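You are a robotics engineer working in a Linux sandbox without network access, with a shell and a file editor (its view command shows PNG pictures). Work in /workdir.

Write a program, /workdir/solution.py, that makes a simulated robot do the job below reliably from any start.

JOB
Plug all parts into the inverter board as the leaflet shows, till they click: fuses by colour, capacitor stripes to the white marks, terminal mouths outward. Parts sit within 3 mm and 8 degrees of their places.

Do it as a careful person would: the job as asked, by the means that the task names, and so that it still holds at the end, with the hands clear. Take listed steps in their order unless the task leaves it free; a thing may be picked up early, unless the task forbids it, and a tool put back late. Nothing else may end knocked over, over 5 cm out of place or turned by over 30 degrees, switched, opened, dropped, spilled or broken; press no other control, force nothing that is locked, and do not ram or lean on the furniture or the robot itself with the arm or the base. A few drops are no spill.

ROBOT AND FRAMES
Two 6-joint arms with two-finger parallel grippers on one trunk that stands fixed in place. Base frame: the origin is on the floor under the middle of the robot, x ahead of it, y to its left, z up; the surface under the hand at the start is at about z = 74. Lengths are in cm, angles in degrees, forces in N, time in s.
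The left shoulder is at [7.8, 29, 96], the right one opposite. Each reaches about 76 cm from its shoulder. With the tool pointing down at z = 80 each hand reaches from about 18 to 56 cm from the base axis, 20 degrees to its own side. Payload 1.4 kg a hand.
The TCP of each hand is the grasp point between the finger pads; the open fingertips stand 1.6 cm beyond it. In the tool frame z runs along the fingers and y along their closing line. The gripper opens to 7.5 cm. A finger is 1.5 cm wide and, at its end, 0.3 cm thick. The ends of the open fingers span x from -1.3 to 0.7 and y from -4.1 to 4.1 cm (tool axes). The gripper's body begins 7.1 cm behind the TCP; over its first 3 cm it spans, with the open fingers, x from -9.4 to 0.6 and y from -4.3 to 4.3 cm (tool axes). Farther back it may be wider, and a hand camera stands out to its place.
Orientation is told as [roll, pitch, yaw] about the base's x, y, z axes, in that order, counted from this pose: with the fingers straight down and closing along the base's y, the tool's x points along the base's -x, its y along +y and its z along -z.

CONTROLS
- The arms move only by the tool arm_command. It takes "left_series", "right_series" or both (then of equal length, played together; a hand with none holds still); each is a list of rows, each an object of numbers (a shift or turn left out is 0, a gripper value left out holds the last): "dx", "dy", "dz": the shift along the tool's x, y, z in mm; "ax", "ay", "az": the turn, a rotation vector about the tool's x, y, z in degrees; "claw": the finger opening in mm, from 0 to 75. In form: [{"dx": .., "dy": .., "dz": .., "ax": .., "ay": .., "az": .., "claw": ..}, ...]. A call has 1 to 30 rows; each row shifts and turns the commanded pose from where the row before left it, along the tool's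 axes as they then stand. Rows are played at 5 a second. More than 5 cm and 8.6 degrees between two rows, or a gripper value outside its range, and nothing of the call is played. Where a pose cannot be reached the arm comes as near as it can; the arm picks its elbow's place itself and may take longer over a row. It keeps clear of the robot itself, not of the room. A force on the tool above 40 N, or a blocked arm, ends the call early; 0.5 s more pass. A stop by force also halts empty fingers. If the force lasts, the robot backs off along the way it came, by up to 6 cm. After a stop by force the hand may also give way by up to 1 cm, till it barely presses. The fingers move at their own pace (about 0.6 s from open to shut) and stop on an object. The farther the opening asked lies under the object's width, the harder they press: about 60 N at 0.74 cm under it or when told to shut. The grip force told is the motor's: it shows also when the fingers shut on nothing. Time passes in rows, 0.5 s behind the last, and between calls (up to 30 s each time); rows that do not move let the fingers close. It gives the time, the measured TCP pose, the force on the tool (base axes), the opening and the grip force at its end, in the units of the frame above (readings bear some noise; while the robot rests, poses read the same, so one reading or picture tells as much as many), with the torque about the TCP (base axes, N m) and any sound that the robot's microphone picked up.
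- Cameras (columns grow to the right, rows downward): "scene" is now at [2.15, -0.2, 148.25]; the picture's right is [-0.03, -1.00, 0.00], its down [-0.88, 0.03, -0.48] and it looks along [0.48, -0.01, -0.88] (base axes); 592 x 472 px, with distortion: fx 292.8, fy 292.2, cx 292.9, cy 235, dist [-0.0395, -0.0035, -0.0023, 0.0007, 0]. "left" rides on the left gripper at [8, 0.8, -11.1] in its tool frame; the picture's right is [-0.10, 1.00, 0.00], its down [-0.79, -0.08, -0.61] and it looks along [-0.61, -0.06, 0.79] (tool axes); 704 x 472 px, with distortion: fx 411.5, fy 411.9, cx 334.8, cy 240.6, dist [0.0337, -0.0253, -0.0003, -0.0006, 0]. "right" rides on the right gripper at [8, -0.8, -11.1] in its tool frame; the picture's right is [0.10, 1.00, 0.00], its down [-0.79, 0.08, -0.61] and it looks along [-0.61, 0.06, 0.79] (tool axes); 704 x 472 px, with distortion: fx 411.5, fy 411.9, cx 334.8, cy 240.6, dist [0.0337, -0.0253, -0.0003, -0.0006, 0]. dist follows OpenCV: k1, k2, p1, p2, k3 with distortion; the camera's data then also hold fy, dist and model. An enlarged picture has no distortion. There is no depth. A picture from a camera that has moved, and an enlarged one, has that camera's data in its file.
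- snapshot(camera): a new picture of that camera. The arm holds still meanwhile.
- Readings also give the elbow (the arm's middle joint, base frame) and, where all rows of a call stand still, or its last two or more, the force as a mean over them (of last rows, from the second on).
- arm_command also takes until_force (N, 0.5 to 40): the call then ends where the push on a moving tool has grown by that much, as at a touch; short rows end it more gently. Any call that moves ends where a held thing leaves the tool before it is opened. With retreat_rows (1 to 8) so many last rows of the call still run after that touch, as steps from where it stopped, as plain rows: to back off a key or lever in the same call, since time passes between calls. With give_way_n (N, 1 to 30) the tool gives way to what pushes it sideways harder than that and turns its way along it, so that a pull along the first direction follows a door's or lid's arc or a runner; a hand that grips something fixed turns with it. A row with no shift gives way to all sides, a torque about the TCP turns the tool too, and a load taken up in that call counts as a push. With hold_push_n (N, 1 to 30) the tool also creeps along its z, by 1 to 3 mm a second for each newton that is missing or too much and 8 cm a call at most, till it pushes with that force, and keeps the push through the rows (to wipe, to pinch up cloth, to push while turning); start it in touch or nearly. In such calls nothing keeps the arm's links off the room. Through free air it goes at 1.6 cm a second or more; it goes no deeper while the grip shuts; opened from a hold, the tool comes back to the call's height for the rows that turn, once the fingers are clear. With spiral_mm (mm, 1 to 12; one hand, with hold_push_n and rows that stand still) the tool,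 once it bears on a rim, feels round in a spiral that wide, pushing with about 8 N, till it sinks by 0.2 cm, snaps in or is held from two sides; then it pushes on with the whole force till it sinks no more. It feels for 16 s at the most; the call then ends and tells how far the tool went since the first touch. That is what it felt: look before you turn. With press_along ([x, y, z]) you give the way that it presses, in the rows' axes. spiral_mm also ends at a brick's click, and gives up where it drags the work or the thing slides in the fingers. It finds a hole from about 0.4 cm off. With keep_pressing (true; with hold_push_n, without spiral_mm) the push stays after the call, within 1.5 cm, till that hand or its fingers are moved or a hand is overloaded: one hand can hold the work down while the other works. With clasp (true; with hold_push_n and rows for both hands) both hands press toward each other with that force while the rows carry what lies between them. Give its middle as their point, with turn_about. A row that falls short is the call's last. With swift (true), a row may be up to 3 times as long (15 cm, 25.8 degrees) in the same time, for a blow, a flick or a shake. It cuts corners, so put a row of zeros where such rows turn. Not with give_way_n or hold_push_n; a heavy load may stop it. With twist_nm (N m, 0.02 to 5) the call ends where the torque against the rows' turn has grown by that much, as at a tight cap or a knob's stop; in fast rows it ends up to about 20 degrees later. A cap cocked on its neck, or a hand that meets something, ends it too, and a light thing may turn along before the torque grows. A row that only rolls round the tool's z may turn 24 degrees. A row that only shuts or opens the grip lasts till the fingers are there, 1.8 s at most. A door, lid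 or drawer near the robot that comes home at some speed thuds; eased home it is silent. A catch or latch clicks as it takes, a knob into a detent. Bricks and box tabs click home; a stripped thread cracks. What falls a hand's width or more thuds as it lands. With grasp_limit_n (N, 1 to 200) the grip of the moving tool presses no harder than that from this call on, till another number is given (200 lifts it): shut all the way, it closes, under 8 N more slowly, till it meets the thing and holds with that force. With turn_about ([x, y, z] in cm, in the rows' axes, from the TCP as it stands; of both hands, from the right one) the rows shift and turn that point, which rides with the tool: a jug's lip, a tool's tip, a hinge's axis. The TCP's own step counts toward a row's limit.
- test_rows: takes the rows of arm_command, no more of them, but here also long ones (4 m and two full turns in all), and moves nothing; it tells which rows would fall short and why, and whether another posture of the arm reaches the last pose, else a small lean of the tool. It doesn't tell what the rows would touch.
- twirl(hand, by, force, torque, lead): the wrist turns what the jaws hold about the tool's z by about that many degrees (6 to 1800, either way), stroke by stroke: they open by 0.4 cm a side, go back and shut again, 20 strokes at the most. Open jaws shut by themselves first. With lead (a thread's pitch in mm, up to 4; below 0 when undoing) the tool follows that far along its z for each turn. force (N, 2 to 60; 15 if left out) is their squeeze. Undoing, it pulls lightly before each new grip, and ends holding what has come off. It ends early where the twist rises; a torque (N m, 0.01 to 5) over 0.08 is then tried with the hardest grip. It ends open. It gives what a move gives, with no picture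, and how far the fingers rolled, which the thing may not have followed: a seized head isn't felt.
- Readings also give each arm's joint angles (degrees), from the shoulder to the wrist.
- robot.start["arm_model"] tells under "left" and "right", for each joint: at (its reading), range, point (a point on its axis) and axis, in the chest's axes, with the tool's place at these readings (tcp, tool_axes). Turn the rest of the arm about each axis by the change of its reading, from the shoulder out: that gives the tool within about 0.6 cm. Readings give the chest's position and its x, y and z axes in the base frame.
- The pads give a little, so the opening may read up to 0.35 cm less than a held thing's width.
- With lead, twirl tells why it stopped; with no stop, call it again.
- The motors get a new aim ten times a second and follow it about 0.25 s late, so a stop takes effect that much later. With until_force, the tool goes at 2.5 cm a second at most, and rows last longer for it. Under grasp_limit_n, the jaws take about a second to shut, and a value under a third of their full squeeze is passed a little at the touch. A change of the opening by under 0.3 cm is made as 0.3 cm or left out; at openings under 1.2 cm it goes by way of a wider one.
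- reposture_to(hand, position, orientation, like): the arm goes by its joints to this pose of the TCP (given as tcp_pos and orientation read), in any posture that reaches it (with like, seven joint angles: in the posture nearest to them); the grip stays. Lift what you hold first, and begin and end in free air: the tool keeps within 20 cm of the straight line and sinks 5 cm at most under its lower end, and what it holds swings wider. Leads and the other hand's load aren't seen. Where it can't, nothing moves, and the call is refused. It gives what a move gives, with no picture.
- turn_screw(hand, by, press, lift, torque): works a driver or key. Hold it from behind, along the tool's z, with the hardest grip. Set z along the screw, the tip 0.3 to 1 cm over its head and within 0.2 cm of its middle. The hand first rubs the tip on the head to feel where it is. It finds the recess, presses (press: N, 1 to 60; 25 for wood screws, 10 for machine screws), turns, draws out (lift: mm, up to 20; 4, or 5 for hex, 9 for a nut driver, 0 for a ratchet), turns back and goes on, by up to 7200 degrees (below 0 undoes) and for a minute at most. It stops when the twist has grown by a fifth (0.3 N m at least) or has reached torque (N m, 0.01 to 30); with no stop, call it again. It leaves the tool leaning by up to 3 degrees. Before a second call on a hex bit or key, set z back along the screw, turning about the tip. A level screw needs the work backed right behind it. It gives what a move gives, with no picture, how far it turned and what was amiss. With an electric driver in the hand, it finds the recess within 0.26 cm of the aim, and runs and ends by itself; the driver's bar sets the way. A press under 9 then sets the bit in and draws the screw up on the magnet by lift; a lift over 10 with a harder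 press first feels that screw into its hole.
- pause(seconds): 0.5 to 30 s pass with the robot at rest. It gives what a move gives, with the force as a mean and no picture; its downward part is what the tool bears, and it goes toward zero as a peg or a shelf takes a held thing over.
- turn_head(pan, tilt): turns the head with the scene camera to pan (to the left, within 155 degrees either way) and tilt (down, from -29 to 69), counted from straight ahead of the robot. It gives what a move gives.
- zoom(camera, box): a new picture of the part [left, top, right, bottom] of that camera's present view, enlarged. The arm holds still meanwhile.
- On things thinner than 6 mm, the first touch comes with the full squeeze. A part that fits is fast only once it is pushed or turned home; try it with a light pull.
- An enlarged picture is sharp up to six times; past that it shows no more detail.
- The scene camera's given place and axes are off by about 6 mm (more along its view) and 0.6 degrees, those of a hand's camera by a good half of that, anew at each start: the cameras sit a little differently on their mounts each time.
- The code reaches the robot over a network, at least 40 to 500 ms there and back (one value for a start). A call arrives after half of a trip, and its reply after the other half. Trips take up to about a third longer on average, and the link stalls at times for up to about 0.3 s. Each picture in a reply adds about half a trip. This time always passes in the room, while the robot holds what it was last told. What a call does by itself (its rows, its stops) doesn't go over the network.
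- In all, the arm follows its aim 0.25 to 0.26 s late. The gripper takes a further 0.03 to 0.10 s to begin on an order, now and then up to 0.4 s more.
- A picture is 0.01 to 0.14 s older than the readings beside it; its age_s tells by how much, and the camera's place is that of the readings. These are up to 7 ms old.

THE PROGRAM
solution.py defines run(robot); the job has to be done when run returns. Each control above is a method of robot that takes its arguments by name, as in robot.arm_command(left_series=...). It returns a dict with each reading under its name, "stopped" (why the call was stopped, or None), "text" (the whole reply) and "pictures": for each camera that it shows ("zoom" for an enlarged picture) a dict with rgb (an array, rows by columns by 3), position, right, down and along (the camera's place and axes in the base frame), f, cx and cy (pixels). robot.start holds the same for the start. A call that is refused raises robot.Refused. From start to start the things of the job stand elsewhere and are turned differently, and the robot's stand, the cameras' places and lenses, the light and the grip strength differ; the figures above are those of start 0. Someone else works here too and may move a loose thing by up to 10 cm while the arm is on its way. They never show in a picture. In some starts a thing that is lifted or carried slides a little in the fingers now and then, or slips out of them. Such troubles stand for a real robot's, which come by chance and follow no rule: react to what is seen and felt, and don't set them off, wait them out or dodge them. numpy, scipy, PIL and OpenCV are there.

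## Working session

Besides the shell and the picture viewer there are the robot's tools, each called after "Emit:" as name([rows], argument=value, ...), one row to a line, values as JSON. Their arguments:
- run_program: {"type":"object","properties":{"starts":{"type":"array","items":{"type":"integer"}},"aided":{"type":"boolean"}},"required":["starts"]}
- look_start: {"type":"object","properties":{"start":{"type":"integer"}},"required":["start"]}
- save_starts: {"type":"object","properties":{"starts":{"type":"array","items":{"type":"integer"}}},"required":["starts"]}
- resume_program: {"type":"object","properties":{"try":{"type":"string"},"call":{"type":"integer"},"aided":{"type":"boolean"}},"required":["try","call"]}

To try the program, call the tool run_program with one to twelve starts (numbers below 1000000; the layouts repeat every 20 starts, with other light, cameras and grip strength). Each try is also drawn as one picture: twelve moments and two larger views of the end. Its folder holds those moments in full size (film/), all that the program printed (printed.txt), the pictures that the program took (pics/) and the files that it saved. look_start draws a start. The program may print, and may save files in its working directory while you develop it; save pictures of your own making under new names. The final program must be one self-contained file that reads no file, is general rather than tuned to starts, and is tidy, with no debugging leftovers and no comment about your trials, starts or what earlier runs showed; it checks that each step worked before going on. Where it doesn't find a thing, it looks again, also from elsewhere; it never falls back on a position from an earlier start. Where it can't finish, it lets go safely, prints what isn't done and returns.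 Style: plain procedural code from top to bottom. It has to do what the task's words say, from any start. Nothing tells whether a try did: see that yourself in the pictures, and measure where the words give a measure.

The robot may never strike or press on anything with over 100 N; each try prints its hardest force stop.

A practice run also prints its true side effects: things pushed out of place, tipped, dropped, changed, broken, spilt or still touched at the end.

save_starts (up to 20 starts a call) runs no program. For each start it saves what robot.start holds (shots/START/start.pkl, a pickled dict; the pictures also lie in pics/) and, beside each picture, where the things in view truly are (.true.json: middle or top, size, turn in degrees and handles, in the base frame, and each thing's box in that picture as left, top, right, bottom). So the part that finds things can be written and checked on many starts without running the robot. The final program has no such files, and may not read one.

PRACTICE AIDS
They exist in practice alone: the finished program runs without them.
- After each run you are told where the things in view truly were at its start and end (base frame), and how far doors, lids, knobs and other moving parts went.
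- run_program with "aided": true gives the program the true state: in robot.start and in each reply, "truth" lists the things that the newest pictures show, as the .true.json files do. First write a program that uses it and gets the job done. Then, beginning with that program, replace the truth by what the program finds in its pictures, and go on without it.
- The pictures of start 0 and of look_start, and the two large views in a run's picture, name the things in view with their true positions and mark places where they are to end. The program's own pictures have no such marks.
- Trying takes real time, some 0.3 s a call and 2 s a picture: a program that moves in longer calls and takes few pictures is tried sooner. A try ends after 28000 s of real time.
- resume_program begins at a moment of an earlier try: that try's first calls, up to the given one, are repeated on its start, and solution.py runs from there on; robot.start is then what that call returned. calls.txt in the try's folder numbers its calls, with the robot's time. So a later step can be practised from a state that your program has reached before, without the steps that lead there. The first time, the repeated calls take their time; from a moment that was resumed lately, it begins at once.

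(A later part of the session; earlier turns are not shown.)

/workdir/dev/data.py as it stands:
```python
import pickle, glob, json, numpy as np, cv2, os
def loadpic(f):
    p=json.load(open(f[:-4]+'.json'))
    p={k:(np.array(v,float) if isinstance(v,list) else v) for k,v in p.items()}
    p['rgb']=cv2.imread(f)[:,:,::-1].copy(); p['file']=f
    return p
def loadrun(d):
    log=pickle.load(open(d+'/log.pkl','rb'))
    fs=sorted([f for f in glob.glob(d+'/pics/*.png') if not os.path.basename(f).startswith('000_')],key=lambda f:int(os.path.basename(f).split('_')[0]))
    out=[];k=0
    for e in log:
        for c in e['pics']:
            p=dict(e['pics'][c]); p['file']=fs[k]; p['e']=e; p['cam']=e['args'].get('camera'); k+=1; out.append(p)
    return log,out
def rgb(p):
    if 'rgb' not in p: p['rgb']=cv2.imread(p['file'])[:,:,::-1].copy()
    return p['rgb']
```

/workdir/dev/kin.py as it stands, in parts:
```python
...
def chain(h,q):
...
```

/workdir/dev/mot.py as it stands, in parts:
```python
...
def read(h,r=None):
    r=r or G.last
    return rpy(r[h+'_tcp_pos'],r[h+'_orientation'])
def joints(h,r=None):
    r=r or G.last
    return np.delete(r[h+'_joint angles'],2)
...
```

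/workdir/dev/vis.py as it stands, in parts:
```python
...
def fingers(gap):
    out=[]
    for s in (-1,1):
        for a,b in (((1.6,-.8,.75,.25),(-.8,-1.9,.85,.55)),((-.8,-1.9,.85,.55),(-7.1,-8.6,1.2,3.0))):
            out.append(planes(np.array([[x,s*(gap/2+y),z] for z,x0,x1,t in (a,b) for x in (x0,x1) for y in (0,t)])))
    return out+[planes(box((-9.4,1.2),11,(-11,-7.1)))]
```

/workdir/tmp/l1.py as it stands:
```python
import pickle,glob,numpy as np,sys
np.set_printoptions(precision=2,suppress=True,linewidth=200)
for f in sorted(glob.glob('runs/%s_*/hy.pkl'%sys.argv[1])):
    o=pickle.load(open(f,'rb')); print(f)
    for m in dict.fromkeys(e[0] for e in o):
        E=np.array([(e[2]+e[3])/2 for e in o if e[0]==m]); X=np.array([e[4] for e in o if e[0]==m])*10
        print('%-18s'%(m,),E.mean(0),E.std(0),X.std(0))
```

Emit:
run_program(starts=[0,1])

```text
start 0: the program ran to its end; ended at 393 s after 114 calls; force stops 0; side effects: none; picture: runs/009_start0/film.png
truly, at the start (base frame, cm): smoothing capacitor middle [55.0, 34.1, 75.2], turned -141.0 degrees; smoothing capacitor middle [33.4, 14.5, 77.0], turned -91.0 degrees; smoothing capacitor middle [40.6, 14.3, 77.0], turned -91.0 degrees; heat sink middle [60.8, -27.9, 75.2], turned 28.0 degrees; drive transformer middle [71.3, -32.7, 75.5], turned -133.0 degrees; ring choke middle [56.0, 12.3, 74.8], turned -39.0 degrees; changeover relay middle [58.8, -15.0, 75.0], turned -89.0 degrees; changeover relay middle [34.6, -32.2, 76.6], turned -94.0 degrees; blade fuse middle [26.3, 27.7, 74.4], turned 128.0 degrees; blade fuse middle [49.1, 32.9, 74.4], turned -65.0 degrees; blade fuse middle [26.2, 14.6, 75.9], turned -91.0 degrees; driver module middle [54.3, -7.4, 74.6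], turned -89.0 degrees; terminal plug middle [41.8, -32.6, 75.9], turned -94.0 degrees; terminal plug middle [24.6, -10.0, 74.8], turned -144.0 degrees; parts holder middle [37.1, 17.8, 74.7], turned -91.0 degrees; parts holder middle [38.4, -29.0, 74.7], turned -94.0 degrees
truly, at the end (base frame, cm): smoothing capacitor middle [33.4, 14.5, 77.0], turned -91.0 degrees; smoothing capacitor middle [40.6, 14.3, 77.0], turned -91.0 degrees; heat sink middle [60.8, -27.9, 75.2], turned 28.0 degrees; drive transformer middle [71.3, -32.7, 75.5], turned -133.0 degrees; ring choke middle [56.0, 12.3, 74.8], turned -39.0 degrees; changeover relay middle [58.8, -15.0, 75.0], turned -89.0 degrees; blade fuse middle [26.3, 27.7, 74.4], turned 128.0 degrees; blade fuse middle [49.1, 32.9, 74.4], turned -65.0 degrees; blade fuse middle [26.2, 14.6, 75.9], turned -91.0 degrees; terminal plug middle [24.6, -10.0, 74.8], turned -144.0 degrees; parts holder middle [37.1, 17.8, 74.7], turned -91.0 degrees; inverter leaflet middle [73.4, -1.6, 87.3], turned -87.0 degrees; tray middle [34.5, 39.0, 75.1], turned -90.0 degrees; parts holder middle [38.4, -29.0, 74.7], turned -94.0 degrees

start 1: the program ran to its end; ended at 395 s after 114 calls; force stops 0; side effects: none; picture: runs/009_start1/film.png
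truly, at the start (base frame, cm): smoothing capacitor middle [65.2, 32.8, 75.2], turned 64.0 degrees; smoothing capacitor middle [34.7, 24.3, 77.0], turned -92.0 degrees; smoothing capacitor middle [41.9, 24.1, 77.0], turned -92.0 degrees; heat sink middle [56.2, -5.1, 75.2], turned 2.0 degrees; drive transformer middle [61.8, -21.5, 75.5], turned 130.0 degrees; ring choke middle [57.1, 10.2, 74.8], turned 21.0 degrees; changeover relay middle [25.5, -4.2, 75.0], turned 6.0 degrees; changeover relay middle [28.8, 7.7, 75.0], turned 64.0 degrees; blade fuse middle [34.8, 37.4, 74.4], turned 166.0 degrees; blade fuse middle [48.5, 44.7, 74.4], turned -22.0 degrees; blade fuse middle [27.5, 24.5, 75.9], turned -92.0 degrees; driver module middle [27.4, 16.4, 74.6], turned 36.0 degrees; terminal plug middle [44.4, -20.9, 75.9], turned -90.0 degrees; terminal plug middle [30.0, -20.8, 75.9], turned -90.0 degrees; parts holder middle [38.4, 27.6, 74.7], turned -92.0 degrees; parts holder middle [40.9, -17.5, 74.7], turned -90.0 degrees
truly, at the end (base frame, cm): smoothing capacitor middle [65.2, 32.8, 75.2], turned 64.0 degrees; smoothing capacitor middle [34.7, 24.3, 77.0], turned -92.0 degrees; smoothing capacitor middle [41.9, 24.1, 77.0], turned -92.0 degrees; heat sink middle [56.2, -5.1, 75.2], turned 2.0 degrees; drive transformer middle [61.8, -21.5, 75.5], turned 130.0 degrees; ring choke middle [57.1, 10.2, 74.8], turned 21.0 degrees; changeover relay middle [28.8, 7.7, 75.0], turned 64.0 degrees; blade fuse middle [34.8, 37.4, 74.4], turned 166.0 degrees; blade fuse middle [48.5, 44.7, 74.4], turned -22.0 degrees; parts holder middle [38.4, 27.6, 74.7], turned -92.0 degrees; parts holder middle [40.9, -17.5, 74.7], turned -90.0 degrees; inverter leaflet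 middle [74.3, 6.4, 87.3], turned -92.0 degrees; tray middle [34.5, 49.0, 75.1], turned -90.0 degrees
```

```bash
cd /workdir; python3 tmp/l1.py 009
```

```text
runs/009_start0/hy.pkl
('run', 1.0, 1)    [-0.07  0.18  0.26  0.   -0.    0.03] [0.12 0.25 0.49 0.31 0.1  0.13] [1.23 0.99 1.11]
('run', 1.0, 3)    [-0.06  0.16  0.35 -0.18  0.04  0.05] [0.08 0.17 0.16 0.2  0.07 0.16] [0.53 0.5  1.13]
('run', 2.0, 2)    [ 0.03  0.13  0.48 -0.21 -0.01  0.05] [0.12 0.22 0.4  0.26 0.07 0.08] [1.06 0.67 0.61]
('run', 2.0, 5)    [-0.02  0.16  0.14 -0.11 -0.02  0.21] [0.07 0.17 0.28 0.16 0.08 0.13] [0.63 0.56 0.45]
('run', 4.0, 4)    [-0.02  0.34  0.08 -0.11 -0.09  0.06] [0.09 0.13 0.3  0.23 0.11 0.09] [0.54 0.45 0.6 ]
('run', 4.0, 10)   [-0.08  0.13  0.3  -0.26 -0.05  0.11] [0.08 0.2  0.28 0.24 0.12 0.12] [0.62 0.6  0.82]
('ease', 3.0, 8)   [-0.13  0.28  0.36 -0.41 -0.09  0.02] [0.06 0.15 0.19 0.18 0.13 0.12] [0.8  0.43 1.19]
('dith', 2.0, 10)  [-0.15  0.24 -0.04 -0.09  0.06  0.01] [0.08 0.21 0.34 0.2  0.06 0.1 ] [0.79 1.03 2.57]
('dith', 2.0, 20)  [-0.23  0.13 -0.46  0.17 -0.07 -0.2 ] [0.07 0.15 0.37 0.23 0.07 0.13] [1.05 0.78 1.42]
('dith2', 1.6, 20) [-0.1   0.37 -0.22  0.08  0.1   0.11] [0.06 0.1  0.19 0.14 0.07 0.11] [0.35 0.32 0.97]
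runs/009_start1/hy.pkl
('run', 1.0, 1)    [ 0.11 -0.08  0.82 -0.38  0.03  0.13] [0.1  0.23 0.44 0.36 0.11 0.1 ] [0.8  0.49 0.85]
('run', 1.0, 3)    [-0.04 -0.25  0.8  -0.36  0.1   0.1 ] [0.09 0.24 0.41 0.29 0.08 0.13] [0.72 0.57 0.66]
('run', 2.0, 2)    [ 0.08  0.07  0.44 -0.03  0.11  0.15] [0.15 0.22 0.52 0.33 0.06 0.18] [1.25 0.84 1.08]
('run', 2.0, 5)    [ 0.12  0.1   0.19 -0.13  0.08  0.36] [0.07 0.25 0.4  0.25 0.06 0.1 ] [0.53 0.75 0.62]
('run', 4.0, 4)    [0.12 0.38 0.03 0.03 0.13 0.21] [0.09 0.16 0.3  0.28 0.12 0.08] [0.7  0.84 0.83]
('run', 4.0, 10)   [-0.05  0.09  0.36 -0.31  0.04  0.14] [0.12 0.34 0.56 0.43 0.09 0.17] [0.49 0.9  0.54]
('ease', 3.0, 8)   [-0.05  0.17  0.4  -0.42  0.07  0.16] [0.07 0.18 0.18 0.14 0.11 0.16] [0.45 0.56 1.31]
('dith', 2.0, 10)  [-0.07  0.37 -0.07 -0.02  0.03  0.05] [0.09 0.2  0.67 0.36 0.04 0.1 ] [1.53 1.18 3.1 ]
('dith', 2.0, 20)  [-0.33  0.11 -0.26  0.08 -0.11 -0.29] [0.11 0.45 1.08 0.45 0.05 0.14] [2.36 1.89 2.89]
('dith2', 1.6, 20) [-0.11  0.49 -0.14  0.08  0.07  0.13] [0.07 0.24 0.37 0.23 0.09 0.1 ] [1.06 0.64 2.87]
```

```bash
cd /workdir; cat > tmp/k1.py <<'E'
import sys; sys.path.insert(0,'dev')
from data import *; from vis import *; from mot import read,joints
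np.set_printoptions(precision=3)
for d in sorted(glob.glob('runs/007_*'))[:3]:
    log,P=loadrun(d)
    for h in SIDE:
        L=[];Tq=[];R=[]
        for e in log:
            if e['name']!='arm_command' or h+'_series' not in e['args']: continue
            s=e['state']; q=joints(h,s); T,ps,ax=chain(h,q); qc=ik(h,e['cmd'][h])
            F=np.array(s[h+'_ft_force']); M=np.array(s[h+'_wrist_torque'])
            Tq.append(np.cross(ax,(T[:3,3]-ps)/100)@F+ax@M); L.append(np.radians(qc-q)); R.append(np.array(s[h+'_tcp_pos'])-T[:3,3])
        L=np.array(L);Tq=np.array(Tq); k=(L*Tq).sum(0)/(L*L).sum(0)
        print(h,-k.round(1),(Tq-L*k).std(0),Tq.std(0),np.std(R,0))
E
python3 tmp/k1.py
```

```text
left [ 26.7  -7.3  86.8 -52.2   2.7   3.2] [0.508 0.721 0.602 1.002 0.245 0.161] [0.547 0.744 1.523 1.196 0.249 0.162] [0.021 0.022 0.024]
right [ 56.2 -11.   85.2 -40.8   4.9   4.7] [0.694 0.609 0.735 0.835 0.24  0.155] [0.752 0.646 1.563 1.042 0.254 0.168] [0.025 0.022 0.021]
left [ -6.3  -9.   71.6 -33.    2.9   3.9] [0.716 0.761 1.103 1.137 0.244 0.21 ] [0.715 0.792 1.659 1.245 0.247 0.214] [0.023 0.016 0.024]
right [ 18.   -3.4  87.5 -23.2   7.3   2.6] [0.747 0.617 0.795 0.899 0.23  0.154] [0.756 0.62  1.469 1.011 0.251 0.159] [0.026 0.024 0.03 ]
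left [ 13.7 -17.2  95.6 -45.1   5.9  11. ] [0.781 0.558 0.85  1.294 0.23  0.192] [0.786 0.694 1.736 1.393 0.243 0.216] [0.025 0.022 0.024]
right [ 38.1 -13.7  88.4 -44.7   4.8   4.2] [0.667 0.593 0.762 0.853 0.227 0.147] [0.742 0.644 1.527 1.068 0.237 0.156] [0.026 0.02  0.028]
```

```bash
mkdir -p /workdir/src; cd /workdir/src; cat > s1_geometry.py <<'E'
"""Plugs all parts into the inverter board, in the leaflet's order.

Lengths are in cm and angles in degrees. A pose is a 4x4 matrix. The world frame is the base frame, made exact on
the board: all cameras and both arms are calibrated against it.
"""
import itertools
from types import SimpleNamespace

import cv2
import numpy as np
from scipy.spatial import ConvexHull
from scipy.spatial.transform import Rotation

S = SimpleNamespace()  # the robot and all that is known about the bench


class Trouble(Exception):
    """A step did not work out."""


# ---------------------------------------------------------------- geometry

def rot(vector):
    return cv2.Rodrigues(np.radians(np.array(vector, float)))[0]


def rotvec(R):
    return np.degrees(Rotation.from_matrix(R).as_rotvec())


def pose(place=(0, 0, 0), R=None):
    T = np.eye(4)
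    T[:3, 3] = place
    if R is not None:
        T[:3, :3] = R
    return T


def turn(x=0, y=0, z=0):
    return pose(R=rot([x, y, z]))


def inv(T):
    return pose(-T[:3, :3].T @ T[:3, 3], T[:3, :3].T)


def carry(T, points):
    return np.asarray(points) @ T[:3, :3].T + T[:3, 3]


def nudge(T, step):
    """T shifted and turned along its own axes."""
    return T @ pose(step[:3], rot(step[3:]))


def offset(A, B):
    """The nudge that takes A to B."""
    D = inv(A) @ B
    return np.r_[D[:3, 3], rotvec(D[:3, :3])]


def between(A, B, share):
    return nudge(A, offset(A, B) * share)


def norm(v):
    return np.linalg.norm(v, axis=-1)


def unit(v):
    return v / norm(v)[..., None]


def box(*spans):
    """Corners of a box; a span is a (low, high) pair or a centred width."""
    return np.array(list(itertools.product(*[(-s / 2, s / 2) if np.isscalar(s) else s for s in spans])), float)


def rod(rings, corners=24, arc=None):
    """Corners of a round body about z, from (radius, height) rings."""
    a = np.radians(np.arange(corners) * 360 / corners if arc is None else np.linspace(*arc, corners))
    return np.vstack([np.c_[r * np.cos(a), r * np.sin(a), np.full(corners, z)] for r, z in rings])


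def planes(points):
    faces = ConvexHull(points).equations
    return faces[np.unique(faces.round(4) + 0., axis=0, return_index=True)[1]]


# ---------------------------------------------------------------- the arms

HANDS = ('left', 'right')
SIDE = {'left': 1, 'right': -1}
OTHER = {'left': 'right', 'right': 'left'}
DOWN = np.diag([-1., 1, -1])
LOW = np.array([-148., -88, 10, -88, 12, -118])
HIGH = np.array([173., 118, 175, 88, 168, 118])


def chain(hand, q):
    """Tool pose, joint places and joint axes at the six joint angles q."""
    s = SIDE[hand]
    places = np.array([[6, 30 * s, 96], [8, 30 * s, 96], [8, 30 * s, 122.4], [32.5, 30 * s, 128.4],
                       [32.5, 30 * s, 121], [32.5, 30 * s, 121]])
    axes = np.array([[0., 0, -s], [0, 1, 0], [0, 1, 0], [0, 1, 0], [s, 0, 0], [0, 0, s]])
    T = np.eye(4)
    for j, angle in enumerate(q - np.array([0, 0, 90, 90, 90, 0])):
        R = rot(axes[j] * angle)
        link = pose(places[j] - R @ places[j], R)
        places[j], axes[j] = carry(T, places[j]), T[:3, :3] @ axes[j]
        T = T @ link
    return T @ pose([28.1, 30 * s, 104.37], DOWN), places, axes


def forward(hand, q):
    return chain(hand, q)[0]


def inverse(hand, T):
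    """Joint angles for a tool pose, or for a stack of them. Out of reach, the elbow's angle is out of range."""
    s, x, z = SIDE[hand], T[..., :3, 0], T[..., :3, 2]
    wrist = T[..., :3, 3] - 16.63 * z - 4.4 * x - [6, 30 * s, 96]
    swing = np.arctan2(wrist[..., 1], wrist[..., 0])
    cos, sin = np.cos(swing), np.sin(swing)
    pitch = np.arctan2(-z[..., 0] * cos - z[..., 1] * sin, -z[..., 2])
    out = np.hypot(wrist[..., 0], wrist[..., 1]) - 2 + 7.4 * np.sin(pitch)
    up = wrist[..., 2] + 7.4 * np.cos(pitch)
    upper, fore = 26.4, np.hypot(24.5, 6)
    c = (out ** 2 + up ** 2 - upper ** 2 - fore ** 2) / (2 * upper * fore)
    bend = np.arccos(np.clip(c, -1, 1))
    shoulder = np.arctan2(out, up) - np.arctan2(fore * np.sin(bend), upper + fore * np.cos(bend))
    elbow = np.where(c > 1, -c, bend + np.arctan2(6, 24.5))
    axis = np.stack([cos * np.cos(pitch), sin * np.cos(pitch), -np.sin(pitch)], -1)
    roll = np.arctan2((axis * T[..., :3, 1]).sum(-1), -(axis * x).sum(-1))
    lean = np.arcsin(np.clip(z[..., 1] * cos - z[..., 0] * sin, -1, 1))
    return np.degrees(np.stack([-s * swing, shoulder, elbow, np.pi + pitch - shoulder - elbow,
                                np.pi / 2 + s * lean, s * roll], -1))


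def slack(q):
    """How far the nearest joint is from its end; an almost straight elbow counts as at its end."""
    return np.minimum(np.minimum(q - LOW, HIGH - q).min(-1), q[..., 2] - 16)


def joint_twists(hand, q, frame):
    """How a frame fixed to the tool is nudged by one degree of each joint (6 x 6)."""
    tool, places, axes = chain(hand, q)
    T = tool @ frame
    return np.c_[np.radians(np.cross(axes, T[:3, 3] - places)) @ T[:3, :3], axes @ T[:3, :3]].T
E
cat > s2_models.py <<'E'


# ---------------------------------------------------------------- shapes of the things

COLOURS = ['wood', 'foam', 'dark', 'grey', 'metal', 'white', 'blue', 'red', 'green', 'yellow', 'orange', 'copper']


def build(pieces, pitch=0.12):
    """Makes a model for the camera from convex pieces (corners, colour or None, weight of its edges).

    Edge rows: place, direction, the normals of both faces, weight. Skin rows: place, normal, colour, piece.
    """
    edges, skin, solids = [], [np.zeros((0, 8))], []
    rng = np.random.default_rng(0)
    for k, (corners, colour, weight) in enumerate(pieces):
        hull = ConvexHull(corners)
        normals = hull.equations[:, :3]
        if hull.volume / hull.area > 0.012:
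            solids.append(planes(corners))
        for i, c in itertools.product(range(len(normals)), range(3)):
            j = hull.neighbors[i, c]
            a, b = corners[hull.simplices[i, c - 1]], corners[hull.simplices[i, c - 2]]
            if weight and j > i and normals[i] @ normals[j] < 0.9999 and norm(b - a) > 0.06:
                n = max(1, int(norm(b - a) / pitch))
                edges.append(np.c_[a + (np.arange(n)[:, None] + 0.5) / n * (b - a),
                                   np.tile(np.r_[unit(b - a), normals[i], normals[j], weight], (n, 1))])
        if colour:
            faces = corners[hull.simplices]
            area = np.cumsum(norm(np.cross(faces[:, 1] - faces[:, 0], faces[:, 2] - faces[:, 0])) / 2)
            n = int(area[-1] * 10) + 1
            i = np.searchsorted(area, (np.arange(n) + 0.5) / n * area[-1])
            skin.append(np.c_[np.einsum('nk,nkd->nd', rng.dirichlet([1.6] * 3, n), faces[i]), normals[i],
                              np.tile([COLOURS.index(colour), k], (n, 1))])
    edges, skin = np.vstack(edges), np.vstack(skin)
    for k, piece in enumerate(pieces):
        faces = planes(piece[0])
        edges = edges[(edges[:, :3] @ faces[:, :3].T + faces[:, 3]).max(1) > -0.004]
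        skin = skin[((skin[:, :3] @ faces[:, :3].T + faces[:, 3]).max(1) > 0.001) | (skin[:, 7] == k)]
    return SimpleNamespace(edges=edges, skin=skin, solids=solids, corners=np.vstack([p[0] for p in pieces]))


def print_at(z):
    return z - 0.01, z + 0.01


def disc(radius, z, corners=12):
    return rod([(radius, h) for h in print_at(z)], corners)


def sector(radius, z, half):
    return np.vstack([rod([(radius, h) for h in print_at(z)], 9, (180 - half, 180 + half)),
                      [[0, 0, h] for h in print_at(z)]])


def pairs(x, y):
    return sorted({(a * x, b * y) for a in (-1, 1) for b in (-1, 1)})


def pins(places, length):
    return [(rod([(0.055, 0), (0.055, 0.12 - length), (0.02, -length)], 8) + [x, y, 0], None, 1) for x, y in places]


def blades(places, width, length):
    return [(box(width, 0.08, (-length, 0)) + [x, y, 0], None, 1) for x, y in places]


def capacitor_shape():
    return [(rod([(1.15, 0), (1.256, 0.106), (1.256, 3.894), (1.15, 4)]), 'blue', 1),
            (disc(1.06, 4, 24), 'dark', 1), (sector(1.06, 4.01, 66), 'white', 1),
            (rod([(1.27, 0.07), (1.27, 3.88)], 4, (158, 202)), 'white', 1)] + pins(pairs(0.5, 0), 0.7)


def relay_shape():
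    return [(box(2.75, 2.02, (0, 0.54)), 'dark', 1),
            (box(2.73, 1.99, (0.54, 3.27)), 'grey', 1)] + blades(pairs(0.8, 0.5), 0.47, 0.8)


def fuse_shape(colour):
    return [(box(2.85, 0.68, (0, 1.84)), colour, 1),
            (box(2.9, 0.87, (1.84, 2.15)), colour, 1)] + blades(pairs(0.8, 0), 0.77, 1.1)


def driver_shape():
    return [(box(4.4, 1.12, (0, 2.78)), 'red', 1)] + blades([(-0.73, 0)], 2.2, 0.73) + blades([(1.45, 0)], 0.68, 0.73)


def terminal_shape():
    ways = (-0.76, 0, 0.76)
    return ([(box(1.56, 2.35, (0, 1.85)), 'green', 1), (box((0.3, 0.78), 2.12, print_at(1.85)), 'dark', 1)]
            + [(box(print_at(0.78), 0.53, (0.47, 1.18)) + [0, y, 0], 'dark', 1) for y in ways]
            + [(disc(0.24, 1.85) + [-0.2, y, 0], 'metal', 1) for y in ways] + pins([(-0.3, y) for y in ways], 0.83))


def heat_sink_shape():
    fins = [(box(0.18, 2.36, (0.48, 3.38)) + [0.5525 * k, 0, 0], 'metal', 1 if abs(k) == 4 else 0.5)
            for k in range(-4, 5)]
    return [(box(4.6, 2.36, (0, 0.48)), 'metal', 1)] + fins + pins(pairs(1.6, 0), 0.8)


def transformer_shape():
    winding = np.vstack([box(x, y, (0.63, 2.34)) for x, y in ((2.24, 2.29), (2.06, 2.71), (1.64, 2.89))])
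    return ([(box(3.6, 1.57, (0.04, 2.94)), 'dark', 1), (winding, 'yellow', 1),
             (box(1.53, 2.14, print_at(2.52)), 'yellow', 1)]
            + [(box(2.44, 2.97, z), 'dark', 1) for z in ((0.28, 0.63), (2.34, 2.52))]
            + [(box(3.39, 0.48, (0, 0.28)) + [0, y, 0], 'dark', 1) for y in (-1.11, 1.11)] + pins(pairs(1.1, 0.8), 0.8))


def choke_shape():
    tube = np.radians([-90, -54, -18, 18, 54, 90])
    ring = rod(zip(1.12 + 0.41 * np.cos(tube), 0.41 * np.sin(tube)), 18)[:, [0, 2, 1]] + [0, 0, 1.95]
    return [(box(3.4, 1.53, (0, 0.39)), 'white', 1), (ring, 'copper', 0.4)] + pins(pairs(1.1, 0), 0.73)


def kind(shape, size, pin, flat=1, ways=2):
    """A kind of part. Its frame lies in the middle of the face that sits on the board, z up, x as on the board.

    size: the body; pin: length of the pins; flat: the axis that points up when it lies; ways: in how many ways it fits.
    """
    return SimpleNamespace(model=build(shape), size=np.array(size), pin=pin, flat=flat, ways=ways)


KINDS = {
    'choke': kind(choke_shape(), (3.4, 1.56, 3.5), 0.73),
    'transformer': kind(transformer_shape(), (3.6, 3.0, 2.95), 0.8),
    'capacitor': kind(capacitor_shape(), (2.5, 2.5, 4.0), 0.7, flat=0, ways=1),
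    'driver': kind(driver_shape(), (4.4, 1.16, 2.8), 0.73, ways=1),
    'heat sink': kind(heat_sink_shape(), (4.6, 2.4, 3.4), 0.8),
    'relay': kind(relay_shape(), (2.78, 2.05, 3.3), 0.8),
    'yellow fuse': kind(fuse_shape('yellow'), (2.9, 0.86, 2.17), 1.1),
    'green fuse': kind(fuse_shape('green'), (2.9, 0.86, 2.17), 1.1),
    'orange fuse': kind(fuse_shape('orange'), (2.9, 0.86, 2.17), 1.1),
    'terminal': kind(terminal_shape(), (1.58, 2.38, 1.87), 0.83, flat=0, ways=1),
}

# The leaflet's steps, in order. Places are in the board's frame: x along it toward the terminals, z up from its face.
STEPS = [
    [('choke', (-3.6, -0.2, 0)), ('transformer', (-9.5, -0.2, 0))],
    [('capacitor', (x, 5.2, 0)) for x in (-0.4, -5.2, -10)],
    [('heat sink', (6.5, 5.4, 0)), ('driver', (5, -5, 0.9))],
    [('relay', (x, 0, 1)) for x in (2, 7)],
    [('orange fuse', (-1.4, -4.8, 1.3)), ('green fuse', (-5.8, -4.8, 1.3)), ('yellow fuse', (-10.2, -4.8, 1.3))],
    [('terminal', (11.8, y, 0.9)) for y in (0.2, -4.8)],
]
SOCKETS = {'driver': (4.8, 1.2), 'relay': (3.2, 2.4), 'fuse': (3.4, 1.3), 'terminal': (2.0, 2.6)}
TABLE_Z, FOAM_Z, BOARD_Z = 74., 75.4, 75.8


def board_shape():
    """The board's outline, its sockets and the print round each place."""
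    pieces = [box(27, 16, (-0.02, 0)), box(1.46, 13.95, (0, 0.27)) + [13.95, 0, 0],
              box(1.46, 13.95, (0, 0.27)) - [13.95, 0, 0]]
    frames = {'choke': (3.55, 1.76, 1.1, 0), 'transformer': (3.75, 3.15, 1.1, 0.8), 'heat sink': (4.76, 2.57, 1.6, 0)}
    for name, (x, y, z) in itertools.chain(*STEPS):
        name = name.replace('heat sink', 'heat_sink').split()[-1].replace('_', ' ')
        marks = [box(*SOCKETS[name], (0, z))] if name in SOCKETS else []
        if name in frames:
            w, t, *pitch = frames[name]
            marks += [box(w + 0.13, t + 0.13, print_at(0)), box(w - 0.13, t - 0.13, print_at(0.008))]
            marks += [disc(r, h) + [a, b, 0] for a, b in pairs(*pitch) for r, h in ((0.29, 0.016), (0.11, 0.024))]
        elif name == 'capacitor':
            marks += [sector(1.82, 0, 55), disc(0.29, 0) + [0.5, 0, 0]]
            marks += [disc(0.11, 0.008) + [a, 0, 0] for a in (-0.5, 0.5)]
        elif name == 'fuse':
            marks += [box(3.26, 1.26, print_at(0)) - [0, 1.6, 0]]
            marks += [box(0.84, 0.16, print_at(z)) + [a, 0, 0] for a in (-0.8, 0.8)]
        elif name == 'relay':
            marks += [box(0.52, 0.16, print_at(z)) + [a, b, 0] for a, b in pairs(0.8, 0.5)]
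        elif name == 'driver':
            marks += [box(span, 0.2, print_at(z)) for span in ((-1.82, 0.42), (1.08, 1.82))]
        else:
            marks += [disc(0.12, z) + [-0.3, b, 0] for b in (-0.76, 0, 0.76)]
        pieces += [mark + [x, y, 0] for mark in marks]
    return [(piece, None, 1) for piece in pieces]


BOARD = build(board_shape(), 0.25)

# Sections through a finger in the tool frame, from its tip back: z, the span in x, the span in y from the gap's edge.
FINGER = [(1.5, (-0.73, 0.54), (-0.01, 0.26)), (-1.33, (-2.6, 0.68), (-0.01, 0.63)),
          (-4.0, (-4.2, 0.73), (0.12, 1.72)), (-7.1, (-8.0, 0.7), (0.33, 2.9))]


def finger_pieces(gap):
    cuts = [box(x, y, (z,)) + [0, gap / 2, 0] for z, x, y in FINGER]
    return [np.vstack(pair) * [1, s, 1] for s in (-1, 1) for pair in zip(cuts, cuts[1:])]


def hand_solids(gap):
    """What a hand hides from a camera, in the tool frame."""
    return [planes(p) for p in finger_pieces(gap) + [box((-9.4, 1.1), 11, (-10.3, -6.8)),
                                                     box((-7.6, -1.2), 6.4, (-21, -10.3))]]


def finger_model(gap):
    """The long edges and the tips of the fingers."""
    model = build([(piece, None, 1) for piece in finger_pieces(gap)])
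    z, lengthwise = model.edges[:, 2], abs(model.edges[:, 5]) > 0.3
    model.edges = model.edges[(lengthwise & (z > -5.5)) | (z > 1.2)]
    return model
E
cat > s3_vision.py <<'E'


# ---------------------------------------------------------------- fitting shapes to pictures
# A picture carries its camera's pose in the world ('pose') and the solids that hide things in it ('hiders').

def moved(solids, T, grow=0.):
    back = inv(T)
    return [faces @ back - [0, 0, 0, grow] for faces in solids]


def hidden(points, eye, solids):
    """Which points lie behind one of the convex solids, seen from the eye."""
    if not solids or not len(points):
        return np.zeros(len(points), bool)
    faces = np.vstack(solids).astype(np.float32)
    firsts = np.cumsum([0] + [len(s) for s in solids[:-1]])
    a = faces[:, :3] @ points.T.astype(np.float32) + (faces[:, 3:] + np.float32(0.012))
    b = (faces[:, :3] @ eye + faces[:, 3] + 0.012).astype(np.float32)[:, None]
    t = a / (a - b + np.float32(1e-9))
    enter = np.maximum.reduceat(np.where(a > 0, np.where(b > 0, 2, t), 0), firsts)
    leave = np.minimum.reduceat(np.where(b > 0, t, 1), firsts)
    return (enter < leave).any(0)


def lens(pic, C):
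    """Pixels of points given in the camera's frame."""
    depth = np.maximum(C[..., 2], 0.1)
    x, y = C[..., 0] / depth, C[..., 1] / depth
    if 'dist' in pic:
        k1, k2, p1, p2, k3 = pic['dist']
        r = np.minimum(x * x + y * y, 2)
        scale = 1 + r * (k1 + r * (k2 + r * k3))
        x, y = x * scale + 2 * p1 * x * y + p2 * (r + 2 * x * x), y * scale + p1 * (r + 2 * y * y) + 2 * p2 * x * y
    return np.stack([pic['f'] * x + pic['cx'], pic.get('fy', pic['f']) * y + pic['cy']], -1)


def pixel(pic, points):
    return lens(pic, carry(inv(pic['pose']), points))


def sight(pic, uv):
    """The direction in the world in which a pixel looks."""
    d = np.array([0., 0, 1])
    for _ in range(5):
        d[:2] += (uv - lens(pic, d)) / pic['f']
    return pic['pose'][:3, :3] @ unit(d)


def ground(pic, uv, z):
    """The point at height z that a pixel shows."""
    d = sight(pic, uv)
    return pic['pose'][:3, 3] + d * (z - pic['pose'][2, 3]) / min(d[2], -0.05)


def in_frame(pic, points, rim=3):
    uv = pixel(pic, points)
    return ((uv > rim) & (uv < np.array(pic['rgb'].shape[1::-1]) - 1 - rim)).all(-1)


def unhidden(rows, model, pic, T):
    rows = rows[in_frame(pic, carry(T, rows[:, :3]))]
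    eye = carry(inv(T), pic['pose'][:3, 3])
    rows = rows[~hidden(rows[:, :3], eye, model.solids)]
    return rows[~hidden(carry(T, rows[:, :3]), pic['pose'][:3, 3], pic['hiders'])]


def seen_edges(model, pic, T):
    """The outlines and creases of a model at pose T that the picture should show."""
    rows = model.edges
    view = unit(carry(inv(T), pic['pose'][:3, 3]) - rows[:, :3])
    a, b = (view * rows[:, 6:9]).sum(1), (view * rows[:, 9:12]).sum(1)
    crease = ((rows[:, 6:9] * rows[:, 9:12]).sum(1) < 0.6) & (a > 0.06) & (b > 0.06)
    return unhidden(rows[((a > 0) != (b > 0)) | crease], model, pic, T)


def seen_skin(model, pic, T):
    """Skin rows that the picture should show, with how squarely they face it in the last column."""
    rows = model.skin.copy()
    rows[:, 7] = (unit(carry(inv(T), pic['pose'][:3, 3]) - rows[:, :3]) * rows[:, 3:6]).sum(1)
    return unhidden(rows[rows[:, 7] > 0.15], model, pic, T)


def edge_pixels(pic, T, rows):
    """Camera-frame places, pixels, normals in the picture and weights of edge rows."""
    T = inv(pic['pose']) @ T
    C = carry(T, rows[:, :3])
    uv = lens(pic, C)
    along = lens(pic, C + 0.01 * rows[:, 3:6] @ T[:3, :3].T) - uv
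    length = norm(along) + 1e-9
    weight = np.minimum(1, length * C[:, 2] / pic['f'] / 0.007) * rows[:, 12]
    return C, uv, along[:, ::-1] * [-1, 1] / length[:, None], weight


def log_colours(pic):
    if 'log' not in pic:
        pic['log'] = np.log(cv2.GaussianBlur(pic['rgb'].astype(np.float32), (0, 0), 0.7) + 25)
    return pic['log']


def nearest_edges(pic, uv, normals, reach):
    """How far along each normal the picture has an edge, and how clear that edge is."""
    d = np.arange(-np.ceil(2 * reach) - 2, np.ceil(2 * reach) + 2.1, 0.5)
    places = (uv[:, None] + d[:, None] * normals[:, None]).astype(np.float32)
    aside = (normals[:, None, ::-1] * [1.2, -1.2]).astype(np.float32)
    profile = np.exp(sum(cv2.remap(log_colours(pic), places + s * aside, None, cv2.INTER_LINEAR,
                                   borderMode=cv2.BORDER_REPLICATE) for s in (-1, 0, 1)) / 3)
    slope, d = norm(profile[:, 3:] - profile[:, :-3]) / 1.5, (d[3:] + d[:-3]) / 2
    clear = slope / (slope + 0.025 * (profile[:, 3:] + profile[:, :-3]).mean(2))
    clear[:, 1:-1] *= (slope[:, 1:-1] >= slope[:, :-2]) & (slope[:, 1:-1] > slope[:, 2:])
    k = (clear * np.exp(-0.5 * (d / reach) ** 2))[:, 1:-1].argmax(1) + 1
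    i = np.arange(len(k))
    a, b, c = slope[i, k - 1], slope[i, k], slope[i, k + 1]
    return d[k] + 0.25 * np.clip((a - c) / (a - 2 * b + c - 1e-6), -1, 1), clear[i, k] ** 2


def fit(model, pics, T, sigma, prior=None, frame=np.eye(4), reaches=(4, 3, 2, 1.5, 1.2, 1.2)):
    """Moves a model from pose T onto the edges in the pictures.

    sigma: how far it may stray from the prior pose, as a nudge of the given frame of the model.
    Returns the pose, the information matrix of that nudge and the share of edges that match.
    """
    prior = T if prior is None else prior
    stiffness = np.diag(1 / np.square(sigma))
    for n, reach in enumerate(reaches):
        if n % 2 == 0:
            views = [(pic, rows) for pic in pics for rows in [seen_edges(model, pic, T)] if len(rows) > 9]
        if not views:
            return T, np.zeros((6, 6)), 0.
        table = []
        for pic, rows in views:
            C, uv, normals, weight = edge_pixels(pic, T, rows)
            F = inv(pic['pose']) @ T @ frame
            g = pic['f'] / C[:, 2:] * np.c_[normals, -(normals * C[:, :2]).sum(1) / C[:, 2]]
            table.append(np.column_stack([g @ F[:3, :3], np.radians(np.cross(C - F[:3, 3], g)) @ F[:3, :3],
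                                          *nearest_edges(pic, uv, normals, reach), weight]))
        table = np.vstack(table)
        J, (miss, clear, weight) = table[:, :6], table[:, 6:].T
        pull, step = stiffness @ offset(prior @ frame, T @ frame), np.zeros(6)
        for width in (1, 0.6, 0.45, 0.45):
            w = weight * clear / (1 + ((miss - J @ step) / (reach * width)) ** 2) ** 2 * 0.6 / reach ** 2
            information = J.T @ (J * w[:, None])
            step = np.linalg.solve(information + stiffness, J.T @ (w * miss) - pull)
        T = nudge(T @ frame, step) @ inv(frame)
    return T, information, (weight * clear * np.exp(-0.5 * ((miss - J @ step) / 0.9) ** 2)).sum() / weight.sum()


def edge_field(pic, blur):
    """The direction (as a doubled angle) and clearness of the edges at each pixel."""
    if ('field', blur) not in pic:
        gx, gy = (cv2.Sobel(log_colours(pic), -1, *order, scale=1 / 8) for order in ((1, 0), (0, 1)))
        xx, yy, xy = (gx * gx).sum(2), (gy * gy).sum(2), (gx * gy).sum(2)
        field = np.dstack([xx - yy, 2 * xy]) / (xx + yy + 0.005)[..., None]
        pic['field', blur] = cv2.GaussianBlur(field, (0, 0), blur).reshape(-1, 2) * np.float32(np.hypot(1, blur / 1.2))
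    return pic['field', blur]


def shift_grid(radius, step):
    line = np.arange(-(radius // step), radius // step + 1) * step
    grid = np.stack(np.meshgrid(line, line), -1).reshape(-1, 2)
    return grid[norm(grid) <= radius + 0.5].astype(int)


def shifted_pixels(pic, uv, shifts):
    height, width = pic['rgb'].shape[:2]
    u, v = np.rint(uv).astype(int).T[:, :, None]
    return np.clip(v + shifts[:, 1], 0, height - 1) * width + np.clip(u + shifts[:, 0], 0, width - 1)


def edge_scores(model, pic, T, shifts, blur):
    """How well the model's edges lie on the picture's, for each shift in pixels."""
    rows = seen_edges(model, pic, T)
    if len(rows) < 10:
        return np.zeros(len(shifts))
    _, uv, normals, weight = edge_pixels(pic, T, rows[::len(rows) // 300 + 1])
    field, i = edge_field(pic, blur), shifted_pixels(pic, uv, shifts)
    x, y = normals.T
    return ((weight * (x * x - y * y)) @ field[i, 0] + (weight * 2 * x * y) @ field[i, 1]) / weight.sum()


def swung(pic, T, shift):
    """Pose T, swung about the camera so that it appears shifted by so many pixels."""
    middle, eye = np.array(pic['rgb'].shape[1::-1]) / 2, pic['pose'][:3, 3]
    swing = rot(np.degrees(np.cross(sight(pic, middle), sight(pic, middle + shift))))
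    return pose(eye - swing @ eye, swing) @ T


def search(model, pic, guesses, radius, sigma, keep=2):
    """Looks for a large model round several guessed poses and fits the best of them."""
    shifts, found = shift_grid(radius, 4), []
    for T in guesses:
        scores = edge_scores(model, pic, T, shifts, 2.5)
        found.append((scores.max(), swung(pic, T, shifts[scores.argmax()])))
    fits = []
    for _, T in sorted(found, key=lambda f: -f[0])[:keep]:
        T = fit(model, [pic], T, sigma, reaches=(8, 8, 6, 5, 4, 3))[0]
        fits.append(fit(model, [pic], T, sigma, reaches=(3, 2, 2, 1.5, 1.2, 1.2)))
    return max(fits, key=lambda f: f[2])
E
cd /workdir; cat > tmp/t1.py <<'E'
import time; t=time.time()
for f in ('s1_geometry','s2_models','s3_vision'): exec(open('src/%s.py'%f).read())
print(time.time()-t,len(BOARD.edges),{k:(len(v.model.edges),len(v.model.skin),len(v.model.solids)) for k,v in KINDS.items()})
rng=np.random.default_rng(0)
for h in HANDS:
    Q=np.array([20,20,90,50,90,0])+rng.uniform(-40,40,(50,6)); T=np.array([forward(h,q) for q in Q]); print(abs(inverse(h,T)-Q).max())
q=Q[0]; J=joint_twists(h,q,pose([1,2,3])); print(abs(offset(forward(h,q)@pose([1,2,3]),forward(h,q+.01)@pose([1,2,3]))-J@np.full(6,.01)).max())
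E
python3 tmp/t1.py
```

```text
1.760376214981079 2722 {'choke': (808, 329, 4), 'transformer': (1292, 562, 10), 'capacitor': (1284, 408, 4), 'driver': (420, 405, 3), 'heat sink': (1924, 1617, 12), 'relay': (568, 417, 6), 'yellow fuse': (432, 202, 4), 'green fuse': (432, 202, 4), 'orange fuse': (432, 202, 4), 'terminal': (481, 210, 4)}
79.95188958289233
77.72314163142707
3.962328646213258e-06
```

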